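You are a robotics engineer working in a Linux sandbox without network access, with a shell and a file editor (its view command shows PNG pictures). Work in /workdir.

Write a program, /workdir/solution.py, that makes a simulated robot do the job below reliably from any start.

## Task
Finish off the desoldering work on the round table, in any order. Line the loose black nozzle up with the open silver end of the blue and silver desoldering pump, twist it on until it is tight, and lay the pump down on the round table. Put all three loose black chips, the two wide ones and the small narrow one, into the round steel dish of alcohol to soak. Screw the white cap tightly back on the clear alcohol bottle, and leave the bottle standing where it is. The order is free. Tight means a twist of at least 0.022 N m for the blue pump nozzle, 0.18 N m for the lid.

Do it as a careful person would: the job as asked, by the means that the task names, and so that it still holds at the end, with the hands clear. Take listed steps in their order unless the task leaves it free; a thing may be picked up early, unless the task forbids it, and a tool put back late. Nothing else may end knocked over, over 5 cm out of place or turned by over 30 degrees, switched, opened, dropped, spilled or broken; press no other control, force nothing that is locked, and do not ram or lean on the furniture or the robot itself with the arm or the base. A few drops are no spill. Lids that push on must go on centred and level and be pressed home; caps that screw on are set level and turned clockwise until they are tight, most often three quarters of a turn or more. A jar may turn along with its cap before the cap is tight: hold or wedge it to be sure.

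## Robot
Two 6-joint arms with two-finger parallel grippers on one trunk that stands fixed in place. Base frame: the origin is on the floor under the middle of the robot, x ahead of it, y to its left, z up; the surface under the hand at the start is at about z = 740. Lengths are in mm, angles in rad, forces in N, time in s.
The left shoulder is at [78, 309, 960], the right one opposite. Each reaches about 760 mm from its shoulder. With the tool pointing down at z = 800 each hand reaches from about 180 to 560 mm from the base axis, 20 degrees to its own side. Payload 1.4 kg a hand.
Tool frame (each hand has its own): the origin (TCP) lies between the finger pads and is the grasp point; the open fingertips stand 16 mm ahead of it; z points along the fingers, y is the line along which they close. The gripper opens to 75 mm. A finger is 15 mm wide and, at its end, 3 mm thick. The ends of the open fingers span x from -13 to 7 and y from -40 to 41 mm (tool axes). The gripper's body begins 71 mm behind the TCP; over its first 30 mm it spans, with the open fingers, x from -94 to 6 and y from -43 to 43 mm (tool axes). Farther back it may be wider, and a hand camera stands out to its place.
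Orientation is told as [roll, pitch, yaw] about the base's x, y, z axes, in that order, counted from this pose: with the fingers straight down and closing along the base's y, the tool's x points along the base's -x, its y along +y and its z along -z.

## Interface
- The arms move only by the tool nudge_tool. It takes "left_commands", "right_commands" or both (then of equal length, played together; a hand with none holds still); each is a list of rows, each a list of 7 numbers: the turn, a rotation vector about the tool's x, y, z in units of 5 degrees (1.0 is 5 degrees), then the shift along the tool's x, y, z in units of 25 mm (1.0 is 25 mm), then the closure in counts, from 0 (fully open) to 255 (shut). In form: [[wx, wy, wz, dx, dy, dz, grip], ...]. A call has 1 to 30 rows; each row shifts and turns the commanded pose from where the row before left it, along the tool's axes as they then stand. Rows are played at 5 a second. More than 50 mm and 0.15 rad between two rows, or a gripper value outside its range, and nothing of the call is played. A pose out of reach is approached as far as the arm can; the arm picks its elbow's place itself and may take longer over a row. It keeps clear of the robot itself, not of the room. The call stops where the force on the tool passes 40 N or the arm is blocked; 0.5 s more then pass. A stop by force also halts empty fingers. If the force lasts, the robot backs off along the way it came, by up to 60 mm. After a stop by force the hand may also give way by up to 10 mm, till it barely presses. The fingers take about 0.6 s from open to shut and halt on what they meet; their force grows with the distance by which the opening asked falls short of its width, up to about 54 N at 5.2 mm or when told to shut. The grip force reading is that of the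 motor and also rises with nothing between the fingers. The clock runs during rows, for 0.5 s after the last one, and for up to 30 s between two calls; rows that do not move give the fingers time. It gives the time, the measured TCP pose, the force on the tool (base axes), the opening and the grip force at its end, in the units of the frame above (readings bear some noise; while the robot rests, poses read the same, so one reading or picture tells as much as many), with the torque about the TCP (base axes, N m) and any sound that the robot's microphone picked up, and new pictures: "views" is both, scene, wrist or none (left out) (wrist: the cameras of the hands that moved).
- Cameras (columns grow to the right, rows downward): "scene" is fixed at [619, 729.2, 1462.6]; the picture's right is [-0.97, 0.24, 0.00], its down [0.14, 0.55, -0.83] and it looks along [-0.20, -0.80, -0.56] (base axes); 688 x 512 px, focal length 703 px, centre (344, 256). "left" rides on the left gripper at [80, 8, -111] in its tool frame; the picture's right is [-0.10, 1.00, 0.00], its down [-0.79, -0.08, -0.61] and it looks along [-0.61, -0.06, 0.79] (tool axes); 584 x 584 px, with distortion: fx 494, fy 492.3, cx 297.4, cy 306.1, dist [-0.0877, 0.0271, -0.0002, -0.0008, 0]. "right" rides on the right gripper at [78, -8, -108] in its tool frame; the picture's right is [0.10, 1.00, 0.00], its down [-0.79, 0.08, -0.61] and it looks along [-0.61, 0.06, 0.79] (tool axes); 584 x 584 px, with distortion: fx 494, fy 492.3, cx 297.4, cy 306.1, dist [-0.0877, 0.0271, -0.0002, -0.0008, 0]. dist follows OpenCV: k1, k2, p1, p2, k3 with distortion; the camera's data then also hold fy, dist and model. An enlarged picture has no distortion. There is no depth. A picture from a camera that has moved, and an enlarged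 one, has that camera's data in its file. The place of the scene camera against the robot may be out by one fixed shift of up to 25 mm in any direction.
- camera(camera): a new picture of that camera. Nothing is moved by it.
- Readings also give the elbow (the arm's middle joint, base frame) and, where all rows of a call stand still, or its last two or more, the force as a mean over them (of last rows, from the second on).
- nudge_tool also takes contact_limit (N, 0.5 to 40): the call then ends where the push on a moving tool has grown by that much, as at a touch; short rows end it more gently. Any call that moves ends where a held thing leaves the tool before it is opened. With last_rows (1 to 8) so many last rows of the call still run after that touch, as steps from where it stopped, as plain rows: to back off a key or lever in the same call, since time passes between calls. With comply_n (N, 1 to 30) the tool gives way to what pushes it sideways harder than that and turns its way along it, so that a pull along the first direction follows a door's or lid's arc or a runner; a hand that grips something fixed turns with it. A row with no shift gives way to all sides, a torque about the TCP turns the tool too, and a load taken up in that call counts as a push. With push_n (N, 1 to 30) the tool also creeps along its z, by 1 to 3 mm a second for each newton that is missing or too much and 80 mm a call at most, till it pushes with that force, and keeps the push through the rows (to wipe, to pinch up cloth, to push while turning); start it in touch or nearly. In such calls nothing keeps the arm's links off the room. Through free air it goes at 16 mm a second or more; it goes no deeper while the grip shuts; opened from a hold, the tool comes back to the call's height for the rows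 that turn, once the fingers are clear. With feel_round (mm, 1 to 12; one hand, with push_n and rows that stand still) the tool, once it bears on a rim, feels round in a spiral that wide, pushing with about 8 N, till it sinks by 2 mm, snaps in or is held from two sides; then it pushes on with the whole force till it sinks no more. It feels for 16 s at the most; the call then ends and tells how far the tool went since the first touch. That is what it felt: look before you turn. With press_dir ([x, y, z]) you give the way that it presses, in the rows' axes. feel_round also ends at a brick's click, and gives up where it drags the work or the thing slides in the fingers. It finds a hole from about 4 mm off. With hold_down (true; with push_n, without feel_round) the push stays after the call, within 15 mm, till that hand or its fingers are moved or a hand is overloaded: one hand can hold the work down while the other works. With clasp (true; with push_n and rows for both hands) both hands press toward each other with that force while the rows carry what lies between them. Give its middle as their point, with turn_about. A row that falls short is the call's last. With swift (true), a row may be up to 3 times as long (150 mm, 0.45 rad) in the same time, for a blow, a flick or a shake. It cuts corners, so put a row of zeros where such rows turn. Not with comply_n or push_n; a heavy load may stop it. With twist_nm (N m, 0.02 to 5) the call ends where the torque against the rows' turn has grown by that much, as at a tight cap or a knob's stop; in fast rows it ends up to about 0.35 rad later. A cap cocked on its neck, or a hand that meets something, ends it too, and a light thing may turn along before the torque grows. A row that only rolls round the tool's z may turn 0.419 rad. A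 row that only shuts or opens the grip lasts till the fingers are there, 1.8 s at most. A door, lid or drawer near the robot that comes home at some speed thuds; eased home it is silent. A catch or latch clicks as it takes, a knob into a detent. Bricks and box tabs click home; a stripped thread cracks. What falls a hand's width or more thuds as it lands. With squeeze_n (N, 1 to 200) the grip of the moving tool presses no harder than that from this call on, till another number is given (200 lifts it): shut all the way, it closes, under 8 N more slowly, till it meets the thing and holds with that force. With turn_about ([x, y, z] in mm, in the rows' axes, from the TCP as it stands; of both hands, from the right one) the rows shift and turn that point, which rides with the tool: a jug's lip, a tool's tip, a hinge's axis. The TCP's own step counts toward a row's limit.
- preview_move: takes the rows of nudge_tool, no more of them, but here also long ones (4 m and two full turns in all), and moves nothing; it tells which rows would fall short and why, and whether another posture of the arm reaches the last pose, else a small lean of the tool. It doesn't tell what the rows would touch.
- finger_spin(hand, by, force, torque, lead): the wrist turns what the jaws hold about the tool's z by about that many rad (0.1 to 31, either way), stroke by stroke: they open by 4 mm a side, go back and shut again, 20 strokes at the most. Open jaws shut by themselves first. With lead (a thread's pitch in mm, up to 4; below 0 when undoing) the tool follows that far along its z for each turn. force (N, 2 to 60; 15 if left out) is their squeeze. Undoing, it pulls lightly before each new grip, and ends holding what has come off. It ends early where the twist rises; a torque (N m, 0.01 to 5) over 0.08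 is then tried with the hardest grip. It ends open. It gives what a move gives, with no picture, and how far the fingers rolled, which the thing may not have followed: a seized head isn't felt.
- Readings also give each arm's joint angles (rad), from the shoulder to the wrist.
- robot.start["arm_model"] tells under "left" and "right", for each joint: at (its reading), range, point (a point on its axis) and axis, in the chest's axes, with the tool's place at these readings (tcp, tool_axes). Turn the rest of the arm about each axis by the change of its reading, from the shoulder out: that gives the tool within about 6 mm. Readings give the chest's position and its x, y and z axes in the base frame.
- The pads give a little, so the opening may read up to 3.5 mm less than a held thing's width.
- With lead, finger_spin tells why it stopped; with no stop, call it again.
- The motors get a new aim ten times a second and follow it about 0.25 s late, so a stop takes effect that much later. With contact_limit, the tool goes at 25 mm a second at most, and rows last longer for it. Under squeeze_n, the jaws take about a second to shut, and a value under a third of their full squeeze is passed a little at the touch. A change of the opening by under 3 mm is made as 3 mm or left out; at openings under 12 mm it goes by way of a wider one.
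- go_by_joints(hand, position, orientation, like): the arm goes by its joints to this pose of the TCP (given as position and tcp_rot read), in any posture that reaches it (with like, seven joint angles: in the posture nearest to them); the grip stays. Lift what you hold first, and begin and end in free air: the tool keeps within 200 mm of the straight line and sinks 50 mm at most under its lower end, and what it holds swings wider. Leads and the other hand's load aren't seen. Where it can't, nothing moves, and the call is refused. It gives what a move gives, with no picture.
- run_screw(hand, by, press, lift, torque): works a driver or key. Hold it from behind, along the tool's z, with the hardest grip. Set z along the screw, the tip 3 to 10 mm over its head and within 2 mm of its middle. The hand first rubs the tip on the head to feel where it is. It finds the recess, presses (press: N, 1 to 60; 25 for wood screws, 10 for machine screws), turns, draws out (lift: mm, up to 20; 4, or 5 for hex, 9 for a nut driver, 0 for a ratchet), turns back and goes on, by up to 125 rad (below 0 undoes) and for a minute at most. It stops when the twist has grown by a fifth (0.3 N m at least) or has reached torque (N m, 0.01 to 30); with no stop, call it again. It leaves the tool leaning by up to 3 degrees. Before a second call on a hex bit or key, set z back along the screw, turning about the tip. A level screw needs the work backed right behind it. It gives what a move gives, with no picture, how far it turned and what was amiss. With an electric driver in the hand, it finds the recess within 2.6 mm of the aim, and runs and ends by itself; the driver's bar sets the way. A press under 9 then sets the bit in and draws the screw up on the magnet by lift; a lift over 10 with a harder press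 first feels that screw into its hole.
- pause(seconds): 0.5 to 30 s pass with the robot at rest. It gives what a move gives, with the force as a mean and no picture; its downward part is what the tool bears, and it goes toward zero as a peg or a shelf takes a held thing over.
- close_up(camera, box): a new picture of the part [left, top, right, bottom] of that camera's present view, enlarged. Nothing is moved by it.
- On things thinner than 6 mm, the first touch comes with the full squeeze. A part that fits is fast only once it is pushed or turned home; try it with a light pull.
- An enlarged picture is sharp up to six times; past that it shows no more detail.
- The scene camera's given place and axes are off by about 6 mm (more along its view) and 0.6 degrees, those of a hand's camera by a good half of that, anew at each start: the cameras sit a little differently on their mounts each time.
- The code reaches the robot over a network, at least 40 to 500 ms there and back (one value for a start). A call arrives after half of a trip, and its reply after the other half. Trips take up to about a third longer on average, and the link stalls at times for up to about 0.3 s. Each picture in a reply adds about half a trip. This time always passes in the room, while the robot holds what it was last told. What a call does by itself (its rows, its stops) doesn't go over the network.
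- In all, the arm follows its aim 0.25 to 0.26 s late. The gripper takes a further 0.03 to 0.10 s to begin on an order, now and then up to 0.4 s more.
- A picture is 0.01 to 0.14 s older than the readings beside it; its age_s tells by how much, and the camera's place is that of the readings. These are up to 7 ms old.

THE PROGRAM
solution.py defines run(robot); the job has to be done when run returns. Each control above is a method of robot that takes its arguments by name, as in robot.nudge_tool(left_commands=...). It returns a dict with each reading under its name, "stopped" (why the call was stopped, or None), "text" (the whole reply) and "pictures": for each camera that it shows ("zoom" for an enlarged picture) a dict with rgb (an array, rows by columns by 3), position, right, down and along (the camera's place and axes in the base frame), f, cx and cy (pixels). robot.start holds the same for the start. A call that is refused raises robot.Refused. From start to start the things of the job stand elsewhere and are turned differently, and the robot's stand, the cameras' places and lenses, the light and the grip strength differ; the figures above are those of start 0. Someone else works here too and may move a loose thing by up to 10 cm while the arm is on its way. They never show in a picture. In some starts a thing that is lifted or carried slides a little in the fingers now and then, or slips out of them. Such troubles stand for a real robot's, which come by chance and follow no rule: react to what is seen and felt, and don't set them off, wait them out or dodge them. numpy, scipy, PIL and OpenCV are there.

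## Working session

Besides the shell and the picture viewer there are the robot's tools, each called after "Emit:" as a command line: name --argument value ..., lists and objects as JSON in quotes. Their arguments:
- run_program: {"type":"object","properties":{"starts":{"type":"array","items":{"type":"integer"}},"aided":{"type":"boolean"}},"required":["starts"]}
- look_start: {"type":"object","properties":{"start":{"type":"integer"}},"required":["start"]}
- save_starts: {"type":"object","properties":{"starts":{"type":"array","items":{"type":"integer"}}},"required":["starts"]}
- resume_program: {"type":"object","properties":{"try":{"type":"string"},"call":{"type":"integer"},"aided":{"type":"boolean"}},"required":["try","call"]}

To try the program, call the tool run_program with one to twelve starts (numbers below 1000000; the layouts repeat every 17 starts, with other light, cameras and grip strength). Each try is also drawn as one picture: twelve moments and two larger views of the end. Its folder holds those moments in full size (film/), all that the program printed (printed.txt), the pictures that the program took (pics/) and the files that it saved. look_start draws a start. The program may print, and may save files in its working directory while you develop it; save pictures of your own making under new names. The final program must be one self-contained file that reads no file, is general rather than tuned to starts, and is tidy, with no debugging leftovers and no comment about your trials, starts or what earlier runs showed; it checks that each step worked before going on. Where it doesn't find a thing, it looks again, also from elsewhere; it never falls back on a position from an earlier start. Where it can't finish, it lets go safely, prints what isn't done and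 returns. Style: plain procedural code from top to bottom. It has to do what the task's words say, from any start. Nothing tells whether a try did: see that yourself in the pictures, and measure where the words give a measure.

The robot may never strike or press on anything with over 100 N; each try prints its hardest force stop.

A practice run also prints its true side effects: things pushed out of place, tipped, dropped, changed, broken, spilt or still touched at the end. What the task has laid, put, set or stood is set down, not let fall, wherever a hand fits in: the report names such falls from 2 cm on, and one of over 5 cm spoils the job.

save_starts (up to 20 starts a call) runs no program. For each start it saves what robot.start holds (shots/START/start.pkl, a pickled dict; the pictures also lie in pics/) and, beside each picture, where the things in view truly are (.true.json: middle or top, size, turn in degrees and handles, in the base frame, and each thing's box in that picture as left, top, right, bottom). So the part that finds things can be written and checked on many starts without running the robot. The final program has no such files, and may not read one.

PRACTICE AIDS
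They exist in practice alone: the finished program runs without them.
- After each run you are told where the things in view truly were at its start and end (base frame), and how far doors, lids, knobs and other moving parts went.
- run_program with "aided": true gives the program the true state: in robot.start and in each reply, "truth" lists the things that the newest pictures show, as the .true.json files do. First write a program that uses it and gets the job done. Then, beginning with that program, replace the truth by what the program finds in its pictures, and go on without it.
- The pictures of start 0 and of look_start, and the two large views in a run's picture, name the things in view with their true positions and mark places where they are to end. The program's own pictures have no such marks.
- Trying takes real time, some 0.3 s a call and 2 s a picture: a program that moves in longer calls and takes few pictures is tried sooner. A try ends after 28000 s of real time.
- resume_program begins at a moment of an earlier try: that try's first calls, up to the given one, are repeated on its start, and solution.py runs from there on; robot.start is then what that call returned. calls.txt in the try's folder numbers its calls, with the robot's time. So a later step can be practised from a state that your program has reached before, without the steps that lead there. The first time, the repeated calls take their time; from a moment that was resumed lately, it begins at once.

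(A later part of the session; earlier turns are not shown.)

```bash
cd /workdir/dev/p; cat a_head.py b_kin.py c_move.py d_view.py
```

```text
"""Finish off the desoldering work: chips into the dish, nozzle on the pump, cap on the bottle.

The arms' readings are several degrees off, so every hand picture is matched against the
weave of the tablecloth as the scene camera sees it.  That gives the true pose of the hand.
All places below are in that table frame, in mm; angles are in rad.
"""
from itertools import product

import cv2
import numpy as np
from scipy.optimize import least_squares
from scipy.spatial import cKDTree
from scipy.spatial.transform import Rotation

HANDS = ("left", "right")
TABLE_Z = 740.0
TABLE_RADIUS = 283.0
CLEAR_Z = 945.0                    # height of the TCP at which the fingers pass over everything
TIP = 16.0                         # the fingertips stand this far ahead of the TCP
UP = np.array([0.0, 0.0, 1.0])
TOOL_DOWN = np.diag([-1.0, 1.0, -1.0])
JOINTS = [0, 1, 3, 4, 5, 6]        # the readings' third joint is fixed
SAG = np.radians([0.0, 0.05, 0.05, 0.7, 0.6, 0.3])    # usual give of each joint per N m

state = {}                         # the robot, its latest readings, the table and the things
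arms = {}                          # for each hand: its model, calibration and last command


class Trouble(Exception):
    """A step did not work out."""


# ---------------------------------------------------------------- geometry

def norm(v):
    return float(np.linalg.norm(v))


def unit(v):
    return np.asarray(v, float) / norm(v)


def turn(rotvec):
    return cv2.Rodrigues(np.asarray(rotvec, float))[0]


def rotvec_of(matrix):
    return Rotation.from_matrix(matrix).as_rotvec()


def orthonormal(matrix):
    u, _, vt = np.linalg.svd(matrix)
    return u @ vt


def attitude(yaw, lean=0.0):
    """Tool axes: turned by yaw, the fingers leaning away from the camera's side by lean."""
    return turn([0, 0, yaw]) @ turn([0, -lean, 0]) @ TOOL_DOWN


def heading(angle):
    return np.array([np.cos(angle), np.sin(angle), 0.0])


def wrap(angle):
    return (angle + np.pi) % (2 * np.pi) - np.pi


def at_height(point, height):
    return np.array([point[0], point[1], TABLE_Z + height])


# ---------------------------------------------------------------- arm model

def load_arm(hand, start):
    model = start["arm_model"][hand]
    chest = np.array(start["chest position"], float)
    axes = np.array(model["axis"], float)[JOINTS]
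    camera = make_view(start["pictures"][hand])
    position, rotation = read_pose(hand)
    arm = dict(at=np.array(model["at"])[JOINTS], limits=np.array(model["range"])[JOINTS],
               points=np.array(model["point"])[JOINTS] + chest,
               axes=axes / np.linalg.norm(axes, axis=1)[:, None],
               tcp=np.array(model["tcp"]) + chest, tool=orthonormal(np.array(model["tool_axes"]).T),
               eye=rotation.T @ (camera["C"] - position), eye_axes=rotation.T @ camera["R"],
               offsets=np.zeros(6), sag=SAG.copy(), shift=np.zeros(3),
               fix=(np.zeros(3), np.zeros(3)), grip=0, held=None)
    arm["limits"][2, 0] = 0.42    # the elbow stays bent
    arms[hand] = arm
    arm["aim"] = read_joints(hand)


def chain(hand, q):
    """The tool's place and axes, and each joint's point and axis, at the joint angles q."""
    arm = arms[hand]
    rotation, shift, points, axes = np.eye(3), np.zeros(3), [], []
    for point, axis, angle in zip(arm["points"], arm["axes"], q - arm["at"]):
        points.append(rotation @ point + shift)
        axes.append(rotation @ axis)
        step = turn(axis * angle)
        shift = shift + rotation @ (point - step @ point)
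        rotation = rotation @ step
    return rotation @ arm["tcp"] + shift, rotation @ arm["tool"], np.array(points), np.array(axes)


def gravity_torques(hand, q):
    position, rotation, points, axes = chain(hand, q)
    middles = np.array([(points[1] + points[2]) / 2, (points[2] + points[3]) / 2, points[4],
                        points[5], position + rotation @ [-44, 0, -90]])
    weights = np.array([1.5, 1.0, 0.45, 0.4, 0.7]) * 9.81e-3
    torques = np.zeros(6)
    for j in range(1, 6):
        lever = weights[j - 1:] @ (middles[j - 1:] - points[j])
        torques[j] = axes[j, 1] * lever[0] - axes[j, 0] * lever[1]
    return torques


def true_chain(hand, q):
    """As chain, but where the arm truly stands when its joints read q."""
    arm = arms[hand]
    position, rotation, points, axes = chain(hand, q + arm["offsets"] + arm["sag"] * gravity_torques(hand, q))
    shift = arm["shift"] + arm["fix"][0]
    return position + shift, turn(arm["fix"][1]) @ rotation, points + shift, axes


def solve_joints(hand, position, rotation, q, model=true_chain, steps=40):
    """Joint readings near q that bring the tool to a pose, and by how much (mm) they miss it."""
    low, high = arms[hand]["limits"].T
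    for _ in range(steps):
        here, axes_here, points, axes = model(hand, q)
        error = np.r_[position - here, 200 * cv2.Rodrigues(rotation @ axes_here.T)[0].ravel()]
        if norm(error) < 0.02:
            break
        jacobian = np.vstack([np.cross(axes, here - points).T, 200 * axes.T])
        step = np.linalg.solve(jacobian.T @ jacobian + 50 * np.eye(6), jacobian.T @ error)
        moved = np.clip(q + step * min(1.0, 0.4 / np.abs(step).max()), low, high)
        if np.abs(moved - q).max() < 1e-4:
            break
        q = moved
    return q, norm(error)


def bearing(hand, point):
    """The direction from an arm's base to a point."""
    base = arms[hand]["points"][0]
    return np.arctan2(point[1] - base[1], point[0] - base[0])


def posture(hand, position, rotation, margin=0.06):
    """Joint readings for a pose, well inside their ranges, or None."""
    side = 1.0 if hand == "right" else -1.0
    towards = bearing(hand, position)
    roll = wrap(towards - np.arctan2(-rotation[0, 1], rotation[1, 1]))
    seed = np.array([side * towards, 0.7, 1.3, 1.0, np.pi / 2, np.clip(side * roll, -2, 2)])
    q, miss = solve_joints(hand, position, rotation, seed)
    low, high = arms[hand]["limits"].T
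    return q if miss < 0.3 and np.all(q > low + margin) and np.all(q < high - margin) else None


def read_pose(hand):
    readings = state["readings"]
    rotation = Rotation.from_euler("xyz", readings[hand + "_tcp_rot"]).as_matrix() @ TOOL_DOWN
    return np.array(readings[hand + "_position"], float), rotation


def read_joints(hand):
    """The joint readings, refined by the finer reading of the tool's place."""
    q = np.array(state["readings"][hand + "_joint angles"], float)[JOINTS]
    return solve_joints(hand, *read_pose(hand), q, chain, steps=2)[0]


def tool_pose(hand):
    return true_chain(hand, read_joints(hand))[:2]


def other_than(hand):
    return HANDS[hand == "left"]


def opening(hand):
    return state["readings"][hand + "_grip_width"]


# ---------------------------------------------------------------- moving

FRICTION = np.array([4.0, 11.0, 5.0, 3.8, 3.8, 3.8]) * 1e-3    # how far a moving joint trails its command


def call(name, **arguments):
    reply = getattr(state["robot"], name)(**arguments)
    state["readings"].update({key: value for key, value in reply.items() if key != "pictures"})
    return reply


def rows_through(hand, aims):
    """Rows for nudge_tool that lead the command through a list of joint angles."""
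    rows = []
    position, rotation = chain(hand, arms[hand]["aim"])[:2]
    for q in aims:
        next_position, next_rotation = chain(hand, q)[:2]
        spin = rotvec_of(rotation.T @ next_rotation)
        parts = int(max(norm(spin) / 0.145, norm(next_position - position) / 48)) + 1
        for _ in range(parts):
            shift = rotation.T @ (next_position - position) / parts
            rows.append([*map(float, spin / parts / np.radians(5)), *map(float, shift / 25), arms[hand]["grip"]])
            rotation = rotation @ turn(spin / parts)
        position, rotation = next_position, next_rotation
    return rows


def play(hand, path, touching=False, **options):
    """Lead the joints through a list of readings.  Returns True if a twist_nm among the options ended it.

    The command runs ahead by what friction holds back.  What a hand in free air still misses
    at the end goes into the estimate of where its command stands.
    """
    drive, aims = np.zeros(6), []
    for before, q in zip([read_joints(hand), *path], path):
        drive = np.clip(drive + (q - before) / 0.002, -1, 1)
        aims.append(q + FRICTION * drive)
    rows = rows_through(hand, aims)
    for first in range(0, len(rows), 30):
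        stopped = call("nudge_tool", **{hand + "_commands": rows[first:first + 30]}, **options)["stopped"]
        if stopped:
            break
    miss = read_joints(hand) - path[-1]
    share = 0.0 if touching else 0.6 if np.abs(miss).max() < 0.03 else 1.0
    arms[hand]["aim"] = read_joints(hand) if stopped else aims[-1] + share * miss
    for holder in HANDS:
        check_hold(holder)
    if stopped and "torque" not in stopped:
        raise Trouble(f"the {hand} arm was stopped: {stopped}")
    return bool(stopped)


def check_hold(hand):
    thing = arms[hand]["held"]
    if thing and opening(hand) < thing["width"] - 4:
        arms[hand]["held"] = None
        raise Trouble(f"the {thing['kind']} slipped out of the {hand} hand")


def swing(hand, q, pace=1.0):
    """Go by the joints to the readings q, through free air."""
    begin = read_joints(hand)
    distance = norm(chain(hand, q)[0] - chain(hand, begin)[0])
    count = int(max(distance / 35, np.abs(q - begin).max() / 0.11) / pace) + 2
    shares = np.linspace(0, 1, count + 1)[1:]
    arms[hand]["fix"] = (np.zeros(3), np.zeros(3))
    play(hand, [begin + (q - begin) * (s + (1 - np.cos(np.pi * s)) / 2) / 2 for s in shares])


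def line(hand, position, rotation=None, step=15.0, touching=False):
    """Move the tool straight to a pose, by rows of about step mm."""
    q = read_joints(hand)
    begin, begin_rotation = true_chain(hand, q)[:2]
    spin = np.zeros(3) if rotation is None else rotvec_of(rotation @ begin_rotation.T)
    count = int(max(norm(position - begin) / step, norm(spin) / 0.1)) + 1
    path = []
    for share in np.linspace(0, 1, count + 1)[1:]:
        q = solve_joints(hand, begin + share * (position - begin), turn(share * spin) @ begin_rotation, q)[0]
        path.append(q)
    play(hand, path, touching)


def settle(hand, position, rotation, tolerance=1.2, tries=5):
    """Correct the tool in free air until it stands at a pose."""
    for _ in range(tries):
        here, axes = tool_pose(hand)
        if norm(position - here) < tolerance and norm(rotvec_of(rotation @ axes.T)) < 0.02:
            return
        line(hand, position, rotation, 8)


def set_grip(hand, width, squeeze=200):
    """Open or shut the fingers to a width in mm."""
    arms[hand]["grip"] = int(round(np.clip(255 * (1 - width / 75), 0, 255)))
    call("nudge_tool", **{hand + "_commands": [[0, 0, 0, 0, 0, 0, arms[hand]["grip"]]]}, squeeze_n=squeeze)


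# ---------------------------------------------------------------- pictures

def make_view(picture):
    axes = orthonormal(np.array([picture["right"], picture["down"], picture["along"]], float).T)
    lens = np.array([[picture["f"], 0, picture["cx"]], [0, picture.get("fy", picture["f"]), picture["cy"]], [0, 0, 1.0]])
    return dict(rgb=np.ascontiguousarray(picture["rgb"]), C=np.array(picture["position"], float), R=axes,
                K=lens, dist=np.array(picture.get("dist", np.zeros(5)), float))


def project(view, points):
    local = (points - view["C"]) @ view["R"]
    depth = np.maximum(local[..., 2], 1e-3)
    x, y = local[..., 0] / depth, local[..., 1] / depth
    k1, k2, p1, p2, _ = view["dist"]
    if k1:
        r2 = np.minimum(x * x + y * y, 2.0)
        scale = 1 + k1 * r2 + k2 * r2 * r2
        x, y = (x * scale + 2 * p1 * x * y + p2 * (r2 + 2 * x * x),
                y * scale + p1 * (r2 + 2 * y * y) + 2 * p2 * x * y)
    lens = view["K"]
    return np.stack([lens[0, 0] * x + lens[0, 2], lens[1, 1] * y + lens[1, 2]], -1)


def rays(view, pixels):
    flat = cv2.undistortPoints(np.array(pixels, float).reshape(-1, 1, 2), view["K"], view["dist"]).reshape(-1, 2)
    return np.c_[flat, np.ones(len(flat))] @ view["R"].T


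def on_level(view, pixels, height=0.0):
    """Where the rays through pixels meet the level plane at a height over the table."""
    directions = rays(view, pixels)
    return view["C"] + directions * ((TABLE_Z + height - view["C"][2]) / directions[:, 2])[:, None]


def sample(view, points, image=None):
    """The picture's values at a two-dimensional array of points in space."""
    pixels = project(view, points).astype(np.float32)
    return cv2.remap(view["rgb"] if image is None else image, pixels[..., 0], pixels[..., 1], cv2.INTER_LINEAR)


def level_grid(corner, shape, pitch, height=0.0):
    grid = np.empty((*shape, 3), np.float32)
    grid[..., 0] = (corner[0] + pitch * np.arange(shape[0]))[:, None]
    grid[..., 1] = corner[1] + pitch * np.arange(shape[1])
    grid[..., 2] = TABLE_Z + height
    return grid


def displaced(view, change):
    """A view whose camera is shifted by change[:3] and turned by change[3:] mm at 300 mm."""
    return dict(view, C=view["C"] + change[:3], R=turn(change[3:] / 300) @ view["R"])


def blur(image, sigma):
    return cv2.GaussianBlur(image, (0, 0), sigma)


def scene_view(box=None):
    if box is None:
        view = make_view(call("camera", camera="scene")["pictures"]["scene"])
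    else:
        view = make_view(call("close_up", camera="scene", box=[int(v) for v in box])["pictures"]["zoom"])
    return dict(view, C=state["scene"]["C"], R=state["scene"]["R"])


def scene_close_up(middle, reach):
    """An enlarged scene picture of everything within reach of a point."""
    whole = state["scene"]
    rows, columns = whole["rgb"].shape[:2]
    half = reach * whole["K"][0, 0] / norm(middle - whole["C"]) * np.array([1.0, rows / columns])
    centre = np.clip(project(whole, middle), half, [columns, rows] - half)
    return scene_view([*(centre - half), *(centre + half)])


def hand_view(hand, box=None):
    """A new picture of a hand's camera, placed by the calibrated arm model."""
    if box is None:
        view = make_view(call("camera", camera=hand)["pictures"][hand])
    else:
        view = make_view(call("close_up", camera=hand, box=[int(v) for v in box])["pictures"]["zoom"])
    return dict(view, **camera_pose(hand, *tool_pose(hand)), hand=hand, q=read_joints(hand), width=opening(hand))


def camera_pose(hand, position, rotation):
    return dict(C=position + rotation @ arms[hand]["eye"], R=rotation @ arms[hand]["eye_axes"])
```

```bash
cd /workdir/dev/p; cat e_cloth.py f_survey.py g_find.py
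```

```text
# ---------------------------------------------------------------- the hand's true pose, from the tablecloth

MAP_PITCH = 0.6
MAP_SIZE = 1200
PATCH = 18


def weave(rgb):
    """The cloth's fine mottle at unit contrast in a picture of the table's plane, and where it shows."""
    colour = rgb.astype(np.float32)
    grey = np.log(colour.mean(2) + 5)
    smooth = blur(colour, 1.7)
    plain = np.abs(blur(grey, 1.5) - blur(grey, 4.2)) < 0.06
    cloth = plain & (smooth.mean(2) > 45) & (smooth[..., 0] > smooth[..., 2])
    cloth = cv2.erode(cloth.astype(np.uint8), np.ones((5, 5))).astype(np.float32)

    def local_mean(image, sigma):
        return blur(image * cloth, sigma) / (blur(cloth, sigma) + 1e-4)

    fine = (local_mean(grey, 0.85) - local_mean(grey, 4.2)) * cloth
    return fine / np.sqrt(local_mean(fine * fine, 6.5) + 1e-6) * cloth, cloth


def build_map(views):
    """Lay the weave of the views together; later views replace earlier ones."""
    corner = state["table"][:2] - MAP_SIZE * MAP_PITCH / 2
    grid = level_grid(corner, (MAP_SIZE, MAP_SIZE), MAP_PITCH)
    pattern, known = np.zeros((2, MAP_SIZE, MAP_SIZE), np.float32)
    for view in views:
        fine, cloth = weave(sample(view, grid))
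        pattern, known = np.where(cloth > 0, fine, pattern), np.maximum(known, cloth)
    state["map"] = dict(grid=grid, pattern=pattern, known=known)


def match_patches(view, search, most):
    """Points of the table as the view places them, and where the map has the same weave."""
    grid, pattern, known = (state["map"][key] for key in ("grid", "pattern", "known"))
    shown = np.argwhere((sample(view, grid[::8, ::8]).max(2) > 45) & (known[::8, ::8] > 0)) * 8
    if len(shown) < 40:
        return np.zeros((0, 3)), np.zeros((0, 3))
    border = PATCH + search
    low, high = np.maximum(shown.min(0), search), np.minimum(shown.max(0), MAP_SIZE - search)
    fine, cloth = weave(sample(view, grid[low[0]:high[0], low[1]:high[1]]))
    cover = cv2.blur(cloth, (2 * PATCH, 2 * PATCH))[PATCH:-PATCH:16, PATCH:-PATCH:16]
    places = np.argwhere(cover > 0.75) * 16 + PATCH
    seen, mapped = [], []
    for i, j in places[np.unique(np.linspace(0, len(places) - 1, min(most, len(places))).astype(int))]:
        a, b = low + (i, j)
        score = cv2.matchTemplate(pattern[a - border:a + border, b - border:b + border],
                                  fine[i - PATCH:i + PATCH, j - PATCH:j + PATCH], cv2.TM_CCORR)
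        k, m = np.unravel_index(score.argmax(), score.shape)
        if score[k, m] > 0.25 * (2 * PATCH) ** 2 and 0 < min(k, m) and max(k, m) < 2 * search:
            shift = [k + peak_offset(*score[k - 1:k + 2, m]) - search, m + peak_offset(*score[k, m - 1:m + 2]) - search, 0]
            seen.append(grid[a, b])
            mapped.append(grid[a, b] + MAP_PITCH * np.array(shift))
    return np.array(seen, float).reshape(-1, 3), np.array(mapped, float).reshape(-1, 3)


def peak_offset(before, peak, after):
    return 0.5 * (after - before) / max(2 * peak - after - before, 1e-9)


def fit_camera(view, points, pixels):
    """The view with its camera placed so that the points fall on the pixels, and what is left over."""
    fit = least_squares(lambda x: np.r_[(project(displaced(view, x), points) - pixels).ravel(), x * 0.02],
                        np.zeros(6), loss="soft_l1", f_scale=0.3)
    return displaced(view, fit.x), fit.fun[:-6]


def register(view, rough=False):
    """The view with its camera placed by the weave, or None if too little of that is matched."""
    stages = [(100, 2.5, 90), (12, 1.5, 150), (3, 1.0, 250)] if rough else [(20, 1.2, 100), (3, 0.5, 250)]
    for search, tolerance, most in stages:
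        seen, mapped = match_patches(view, search, most)
        if len(seen) < 15:
            return None
        agree = cv2.findHomography(seen[:, :2], mapped[:, :2], cv2.RANSAC, tolerance, maxIters=5000)[1].ravel() > 0
        if agree.sum() < 12:
            return None
        points, pixels = mapped[agree], project(view, seen[agree])
        view = fit_camera(view, points, pixels)[0]
    return dict(view, points=points, pixels=pixels) if len(points) >= 25 else None


def look(hand):
    """Take a hand picture and correct the hand's pose by it."""
    arm = arms[hand]
    view = hand_view(hand)
    placed = register(view)
    if placed is None or np.linalg.eigvalsh(np.cov(placed["points"][:, :2].T))[0] < 12 ** 2:
        return view
    position, rotation = tool_pose(hand)
    seen_rotation = placed["R"] @ arm["eye_axes"].T
    seen_position = placed["C"] - seen_rotation @ arm["eye"]
    arm["fix"] = (arm["fix"][0] + seen_position - position,
                  rotvec_of(seen_rotation @ rotation.T @ turn(arm["fix"][1])))
    return placed


# ---------------------------------------------------------------- survey and calibration

def find_table(view):
    """The middle of the round table, from the largest even patch of cloth that a scene picture shows."""
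    corner, pitch = np.array([0.0, -600.0]), 3.0
    colour = blur(sample(view, level_grid(corner, (400, 400), pitch)).astype(np.float32), 1) + 1
    warmth = np.log(colour[..., 0] / colour[..., 2])
    light = colour.mean(2) > 0.6 * np.percentile(colour.mean(2), 93)
    cloth = cv2.morphologyEx((light & (warmth < 0.5)).astype(np.uint8), cv2.MORPH_CLOSE, np.ones((9, 9)))
    inside = cv2.circle(np.zeros((241, 241), np.float32), (120, 120), 100, 1, -1)
    outside = cv2.circle(np.zeros((241, 241), np.float32), (120, 120), 112, 1, 16)
    score = cv2.filter2D(cloth.astype(np.float32), -1, inside - outside, borderType=cv2.BORDER_CONSTANT)
    return at_height(corner + pitch * np.array(np.unravel_index(score.argmax(), score.shape)), 0)


def viewing_posture(hand, point, roll, height, lean=0.0, bank=0.0):
    """Joint readings from which the hand's camera has a point of the table in the clear part of its picture."""
    yaw = bearing(hand, point) + roll
    for extra in np.arange(0.0, 0.9, 0.1):
        for ahead in (0.4, 0.55):
            rotation = attitude(yaw, lean + extra) @ turn([bank, 0, 0])
            sight = rotation @ [-np.sin(ahead), 0, np.cos(ahead)]
            eye = point + sight * height / sight[2]
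            position = eye - rotation @ arms[hand]["eye"]
            q = posture(hand, position, rotation)
            if q is not None and position[2] >= CLEAR_Z - 15:
                return q
    return None


def survey_views(hand):
    """Pictures of the hand's side of the table from well differing postures."""
    side = 1.0 if hand == "left" else -1.0
    stations = [(-50, 200, 0.0, 320, -0.2, 0.0), (-140, 150, -1.3, 320, 0.0, 0.0), (-170, 60, 0.0, 380, -0.1, 0.2),
                (-170, 70, 1.1, 310, 0.0, 0.0), (-50, 60, 0.0, 320, 0.25, -0.2)]
    views = []
    for dx, dy, roll, height, lean, bank in stations:
        q = viewing_posture(hand, state["table"] + [dx, side * dy, 0], side * roll, height, lean, side * bank)
        if q is not None:
            go(hand, q)
            views.append(hand_view(hand))
    return views


FINGERTIP = np.array([5.0, 1.6, 15.0])    # the point that find_fingertips sees; y is counted from the pad


def find_fingertips(hand, views):
    """Pixels of the two open fingertips, which stay dark while the background changes."""
    grey = np.max([view["rgb"].mean(2) for view in views], 0).astype(np.float32)
    view = dict(views[0], C=arms[hand]["eye"], R=arms[hand]["eye_axes"])
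    tips = []
    for side in (-1, 1):
        u, v = project(view, fingertip(side, 75.0)).astype(int)
        window = cv2.resize(grey[v - 45:v + 45, u - 45:u + 45], None, fx=4, fy=4, interpolation=cv2.INTER_CUBIC)
        dark = window < (np.percentile(window, 2) + np.percentile(window, 70)) / 2
        _, labels = cv2.connectedComponents(dark.astype(np.uint8))
        rows, columns = np.nonzero(labels == np.bincount(labels[-1][dark[-1]]).argmax())
        end = rows < rows.min() + 24
        tips.append([(columns[end].mean() - 1.5) / 4 + u - 45, (rows[end].mean() - 1.5) / 4 + v - 45])
    return np.array(tips)


def fingertip(side, width):
    return np.array([FINGERTIP[0], side * (width / 2 + FINGERTIP[1]), FINGERTIP[2]])


def calibrate_eye(hand, views):
    """Find where the camera sits on its hand from where it sees the fingertips."""
    arm = arms[hand]
    tips = np.array([fingertip(side, opening(hand)) for side in (-1, 1)])
    pixels = find_fingertips(hand, views)
    view = dict(views[0], C=arm["eye"], R=arm["eye_axes"])
    fit = least_squares(lambda x: np.r_[(project(displaced(view, x), tips) - pixels).ravel() / 0.3, x[:3] / 4, x[3:] / 1.5], np.zeros(6))
    if np.abs(fit.x).max() < 20:
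        view = displaced(view, fit.x)
        arm["eye"], arm["eye_axes"] = view["C"], view["R"]


def level_scene(views):
    """Tilt the scene camera until the table is a true plane to all the hand pictures."""
    scene = state["scene"]
    scene_pixels = [project(scene, view["points"]) for view in views]

    def refit(tilt):
        tilted = displaced(scene, np.r_[0, 0, 0, tilt, 0])
        return tilted, [fit_camera(view, on_level(tilted, pixels), view["pixels"])
                        for view, pixels in zip(views, scene_pixels)]

    fit = least_squares(lambda tilt: np.concatenate([rest for _, rest in refit(tilt - 100)[1]]), np.full(2, 100.0),
                        diff_step=0.003, loss="soft_l1", f_scale=0.3, max_nfev=4)
    state["scene"], fits = refit(fit.x - 100)
    return [view for view, _ in fits]


def calibrate_arms(views):
    """Fit the joints' offsets and give, and the map's place and scale, to the placed hand pictures."""
    middle = state["table"]
    spreads = np.r_[np.radians([2.0, 2.0, 2.0, 3.0, 3.0, 3.0]), np.radians([0.01, 0.08, 0.08, 0.4, 0.4, 0.3]), 1.0, 1.0]

    def apply(x):
        for hand, values in zip(HANDS, x[5:].reshape(2, -1) * spreads):
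            arms[hand].update(offsets=values[:6], sag=SAG + values[6:12], shift=np.r_[values[12:], 2 * x[4]])
        spin = turn(0.01 * x[3] * UP)
        return lambda view: dict(view, C=middle + (1 + 0.05 * x[0]) * spin @ (view["C"] - middle) + np.r_[30 * x[1:3], 0],
                                 R=spin @ view["R"])

    def misfit(x):
        to_base = apply(x)
        errors = [x]
        for view in map(to_base, views):
            model = camera_pose(view["hand"], *true_chain(view["hand"], view["q"])[:2])
            errors += [(view["C"] - model["C"]) / 1.0, cv2.Rodrigues(view["R"] @ model["R"].T)[0].ravel() / 0.004]
        return np.concatenate(errors)

    fit = least_squares(misfit, np.zeros(5 + 2 * len(spreads)), loss="soft_l1", f_scale=2.0, max_nfev=12)
    to_base = apply(fit.x)
    state["scene"] = to_base(state["scene"])
    return [to_base(view) for view in views]


def calibrate(scene_views, hand_views):
    for hand in HANDS:
        calibrate_eye(hand, [view for view in hand_views if view["hand"] == hand])
    build_map(scene_views)
    placed = [view for view in (register(view, rough=True) for view in hand_views) if view is not None]
    placed = calibrate_arms(level_scene(placed))
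    scene_views = [dict(view, C=state["scene"]["C"], R=state["scene"]["R"]) for view in scene_views]
    build_map(scene_views)
    return scene_views, placed


def survey(robot):
    """Look the table over with all three cameras and calibrate them and the arms against it."""
    state.update(robot=robot, readings=dict(robot.start), scene=make_view(robot.start["pictures"]["scene"]), things=[])
    for hand in HANDS:
        load_arm(hand, robot.start)
    for hand in HANDS:
        park(hand)
    whole = scene_view()
    state["table"] = find_table(whole)
    scene_views = [whole] + [scene_close_up(state["table"] + [-110, dy, 0], 210) for dy in (-130, 130)]
    hand_views = []
    for hand in HANDS:
        hand_views += survey_views(hand)
        park(hand)
    scene_views, hand_views = calibrate(scene_views, hand_views)
    views = [prepare(view) for view in scene_views[1:] + hand_views]
    state["table"] = find_rings(views, [(0, TABLE_RADIUS)], state["table"], 45, 2.0)[0]
    return views


# ---------------------------------------------------------------- finding things

FINGER = np.array([[16, -6, 3], [4, -16, 4.5], [-8, -27, 6.5], [-20, -38, 12], [-31, -47, 17],
                   [-43, -68, 22], [-50, -92, 25], [-70, -92, 25]], float)    # z, back x, thickness


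def finger_corners(side, width):
    return np.array([[x, side * (width / 2 + y), z] for z, back, thick in FINGER for x in (7, back) for y in (0, thick)])


def prepare(view):
    """Add the picture with the cloth's colour as white, and the part that the own gripper leaves free."""
    rows, columns = view["rgb"].shape[:2]
    free = np.zeros((rows, columns), np.uint8)
    free[3:-3, 3:-3] = 1
    if "hand" in view:
        own = dict(view, C=arms[view["hand"]]["eye"], R=arms[view["hand"]]["eye_axes"])
        body = np.array([[x, y, -58] for x in (7, -40) for y in (-70, 70)], float)
        for corners in (finger_corners(-1, view["width"]), finger_corners(1, view["width"]), body):
            hull = cv2.convexHull(project(own, corners).astype(np.int32))
            cv2.fillConvexPoly(free, hull, 0)
            cv2.polylines(free, [hull], True, 0, 7)
    grid = state["map"]["grid"][::8, ::8]
    colours = sample(view, grid)[(sample(view, grid, free) > 0) & (state["map"]["known"][::8, ::8] > 0)]
    colours = colours if len(colours) > 30 else view["rgb"].reshape(-1, 3)
    cloth = np.median(colours[colours.mean(1) >= np.percentile(colours.mean(1), 40)], 0)
    return dict(view, tone=(view["rgb"] / cloth).astype(np.float32), free=free.astype(np.float32))


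def region(middle, reach, pitch, height):
    count = 2 * int(reach / pitch) + 1
    return level_grid(np.asarray(middle[:2]) - pitch * (count // 2), (count, count), pitch, height)


def correlate(image, kernel):
    return cv2.filter2D(image, -1, kernel.astype(np.float32), borderType=cv2.BORDER_CONSTANT)


def ring_score(view, grid, radius, pitch):
    """For each point of a level grid, how well edges run along a circle round it, and how much of that shows."""
    tone = np.log(blur(sample(view, grid, view["tone"]), 0.8) + 0.1)
    free = cv2.erode((sample(view, grid, view["free"]) > 0.99).astype(np.float32), np.ones((5, 5)))
    gx, gy = (cv2.Sobel(tone, -1, *order, scale=1 / 8) for order in ((0, 1), (1, 0)))
    xx, yy, xy = (gx * gx).sum(2), (gy * gy).sum(2), (gx * gy).sum(2)
    weight = free / (xx + yy + 0.035 ** 2)
    offsets = np.arange(-int(radius / pitch) - 3, int(radius / pitch) + 4) * pitch
    x, y = np.meshgrid(offsets, offsets, indexing="ij")
    ring = np.exp(-0.5 * ((np.hypot(x, y) - radius) / (0.7 * pitch)) ** 2).astype(np.float32)
    ring /= ring.sum()
    angle = 2 * np.arctan2(y, x)
    score = correlate((xx - yy) * weight, ring * np.cos(angle)) + correlate(2 * xy * weight, ring * np.sin(angle))
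    return score, correlate(free, ring)


def best_point(score, grid):
    """The grid's point with the highest score, finer than the grid, and that score."""
    i, j = np.unravel_index(score[1:-1, 1:-1].argmax(), (len(score) - 2, score.shape[1] - 2))
    i, j = i + 1, j + 1
    steps = np.clip([peak_offset(*score[i - 1:i + 2, j]), peak_offset(*score[i, j - 1:j + 2])], -1, 1)
    return at_height(grid[i, j, :2] + steps * (grid[1, 0, 0] - grid[0, 0, 0]), 0), float(score[i, j])


def find_rings(views, rings, middle, reach, pitch):
    """The place of an upright round thing with edges at rings (height, radius), and how clearly it shows."""
    margin = max(radius for _, radius in rings) + 3 * pitch
    total = shown = 0
    for height, radius in rings:
        grid = region(middle, reach + margin, pitch, height)
        for view in views:
            score, seen = ring_score(view, grid, radius, pitch)
            total, shown = total + score, shown + seen
    score = total / (shown + 0.15 * len(rings) * np.sqrt(len(views)))
    score[np.linalg.norm(grid[..., :2] - middle[:2], axis=2) > reach] = 0
    return best_point(score, grid)


def top_view(views, grid):
    """The middle value of what the views show on a level grid; not a number where none shows it."""
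    layers = np.array([np.where(sample(view, grid, view["free"])[..., None] > 0.99, sample(view, grid, view["tone"]), np.nan)
                       for view in views])
    middle = np.maximum(np.isfinite(layers).sum(0) - 1, 0) // 2
    return np.take_along_axis(np.sort(layers, 0), middle[None], 0)[0]


def features(views, grid):
    """How black, how deep blue and how unlike the cloth the top view is, and where it shows the table."""
    tone = top_view(views, grid)
    known = np.isfinite(tone[..., 0]) & (np.linalg.norm(grid[..., :2] - state["table"][:2], axis=2) < TABLE_RADIUS - 2)
    red, green, blue = np.nan_to_num(tone).transpose(2, 0, 1)
    grey = (red + green + blue) / 3
    bluish = np.clip(6 * (blue - red) / (blue + red + 0.15) - 1.2, 0, 1)
    return dict(black=np.clip((0.62 - grey) / 0.27, 0, 1) * (1 - bluish), blue=bluish * np.clip((1.05 - blue) / 0.2, 0, 1),
                other=np.clip(np.maximum((0.85 - grey) / 0.2, 12 * (green - red) - 0.3), 0, 1),
                known=known.astype(np.float32))


def box(x0, x1, y0, y1):
    return lambda x, y: np.maximum(np.maximum(x0 - x, x - x1), np.maximum(y0 - y, y - y1))


def around(outside, near, far):
    return lambda x, y: np.maximum(near - outside(x, y), outside(x, y) - far)


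def wide_body(x, y):
    return np.minimum(box(-15.5, 15.5, -5, 5)(x, y), box(-8.5, 8.5, 0, 11)(x, y))


def nozzle_body(x, y):
    return np.hypot(x, y) - 9.5


# Things as they look from above: the height of that view, their reach, and (feature, weight, part),
# where a part is a function that gives the distance outside it.
LOOKS = {
    "wide chip": (3.0, 22, [("black", 1.0, wide_body), ("black", -1.0, around(wide_body, 0.5, 5))]),
    "narrow chip": (4.0, 16, [("black", 1.0, box(-9.5, 9.5, -3.2, 3.2)),
                              ("black", -0.6, around(box(-9.5, 9.5, -3.2, 3.2), 0.5, 5)),
                              ("black", -0.4, lambda x, y: box(11, 15, -3, 3)(np.abs(x), y))]),
    "nozzle": (6.0, 17, [("black", 1.0, nozzle_body), ("black", -1.0, around(nozzle_body, 1, 6))]),
    "pump": (10.0, 86, [("blue", 0.5, box(9, 62, -10, 10)), ("blue", -0.5, around(box(9, 76, -10, 10), 0.5, 7)),
                        ("black", 0.2, box(64, 76, -8, 8)), ("other", 0.3, box(-76, 8, -10, 10)),
                        ("other", -0.2, around(box(-76, 76, -10, 10), 1, 7))]),
}


def find_flat(views, kind, middle, reach, pitch, yaws, taken=()):
    """The place and turn of a low thing near middle, and how well it matches.

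    taken lists (place, radius) of patches in which it is not to be sought.
    """
    height, extent, parts = LOOKS[kind]
    grid = region(middle, reach + extent, pitch, height)
    seen = features(views, grid)
    offsets = np.arange(-int(extent / pitch), int(extent / pitch) + 1) * pitch
    x, y = np.meshgrid(offsets, offsets, indexing="ij")
    allowed = np.linalg.norm(grid[..., :2] - middle[:2], axis=2) <= reach
    for place, radius in taken:
        allowed &= np.linalg.norm(grid[..., :2] - place[:2], axis=2) > radius
    found = []
    for yaw in yaws:
        score, shown = 0, 1
        for feature, weight, part in parts:
            inside = np.clip(0.5 - part(x * np.cos(yaw) + y * np.sin(yaw), y * np.cos(yaw) - x * np.sin(yaw)) / pitch, 0, 1)
            share = correlate(seen["known"], inside / inside.sum())
            score = score + weight * correlate(seen[feature] * seen["known"], inside / inside.sum()) / (share + 0.01)
            shown = shown + abs(weight) * (share - 1) / 2
        found.append((*best_point(score * np.clip(shown / 0.8, 0, 1) * allowed, grid), yaw))
    place, score, yaw = max(found, key=lambda entry: entry[1])
    return dict(kind=kind, place=place, yaw=yaw, score=score)


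def refine_flat(views, thing, reach=5.0, span=0.2):
    yaws = thing["yaw"] + (np.linspace(-span, span, 11) if len(TURNS[thing["kind"]]) > 1 else np.zeros(1))
    return find_flat(views, thing["kind"], thing["place"], reach, 1.0 if thing["kind"] == "pump" else 0.5, yaws)


RINGS = {"dish": [(46, 41), (46, 44)], "bottle": [(66, 26.25), (75, 26.25), (92.5, 26)], "cap": [(15.5, 13.7)]}
SIZES = {"dish": (45, 47), "bottle": (27, 138), "cap": (15, 17), "nozzle": (11, 28), "pump": (11, 24),
         "wide chip": (19, 6), "narrow chip": (10, 7)}    # radius and height
TURNS = {"pump": np.arange(60) * np.pi / 30, "wide chip": np.arange(24) * np.pi / 12,
         "narrow chip": np.arange(12) * np.pi / 12, "nozzle": [0.0]}


def footprint(thing):
    """Upright cylinders (place, radius, height) that hold a thing."""
    steps = np.arange(-68 if "nozzle" in state["loose"] else -94, 72, 8.5) if thing["kind"] == "pump" else [0.0]
    return [(thing["place"] + step * heading(thing["yaw"]), *SIZES[thing["kind"]]) for step in steps]


def find(views, kind, middle, reach, others=()):
    """The best match for a kind of thing within reach of a point, away from other things."""
    if kind in RINGS:
        place, score = find_rings(views, RINGS[kind], middle, reach, 1.5)
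        return dict(kind=kind, place=find_rings(views, RINGS[kind], place, 3, 0.5)[0], yaw=0.0, score=score)
    taken = [(place, radius + 3) for other in others for place, radius, _ in footprint(other)]
    return refine_flat(views, find_flat(views, kind, middle, reach, 2.5 if kind == "pump" else 1.5, TURNS[kind], taken))
```

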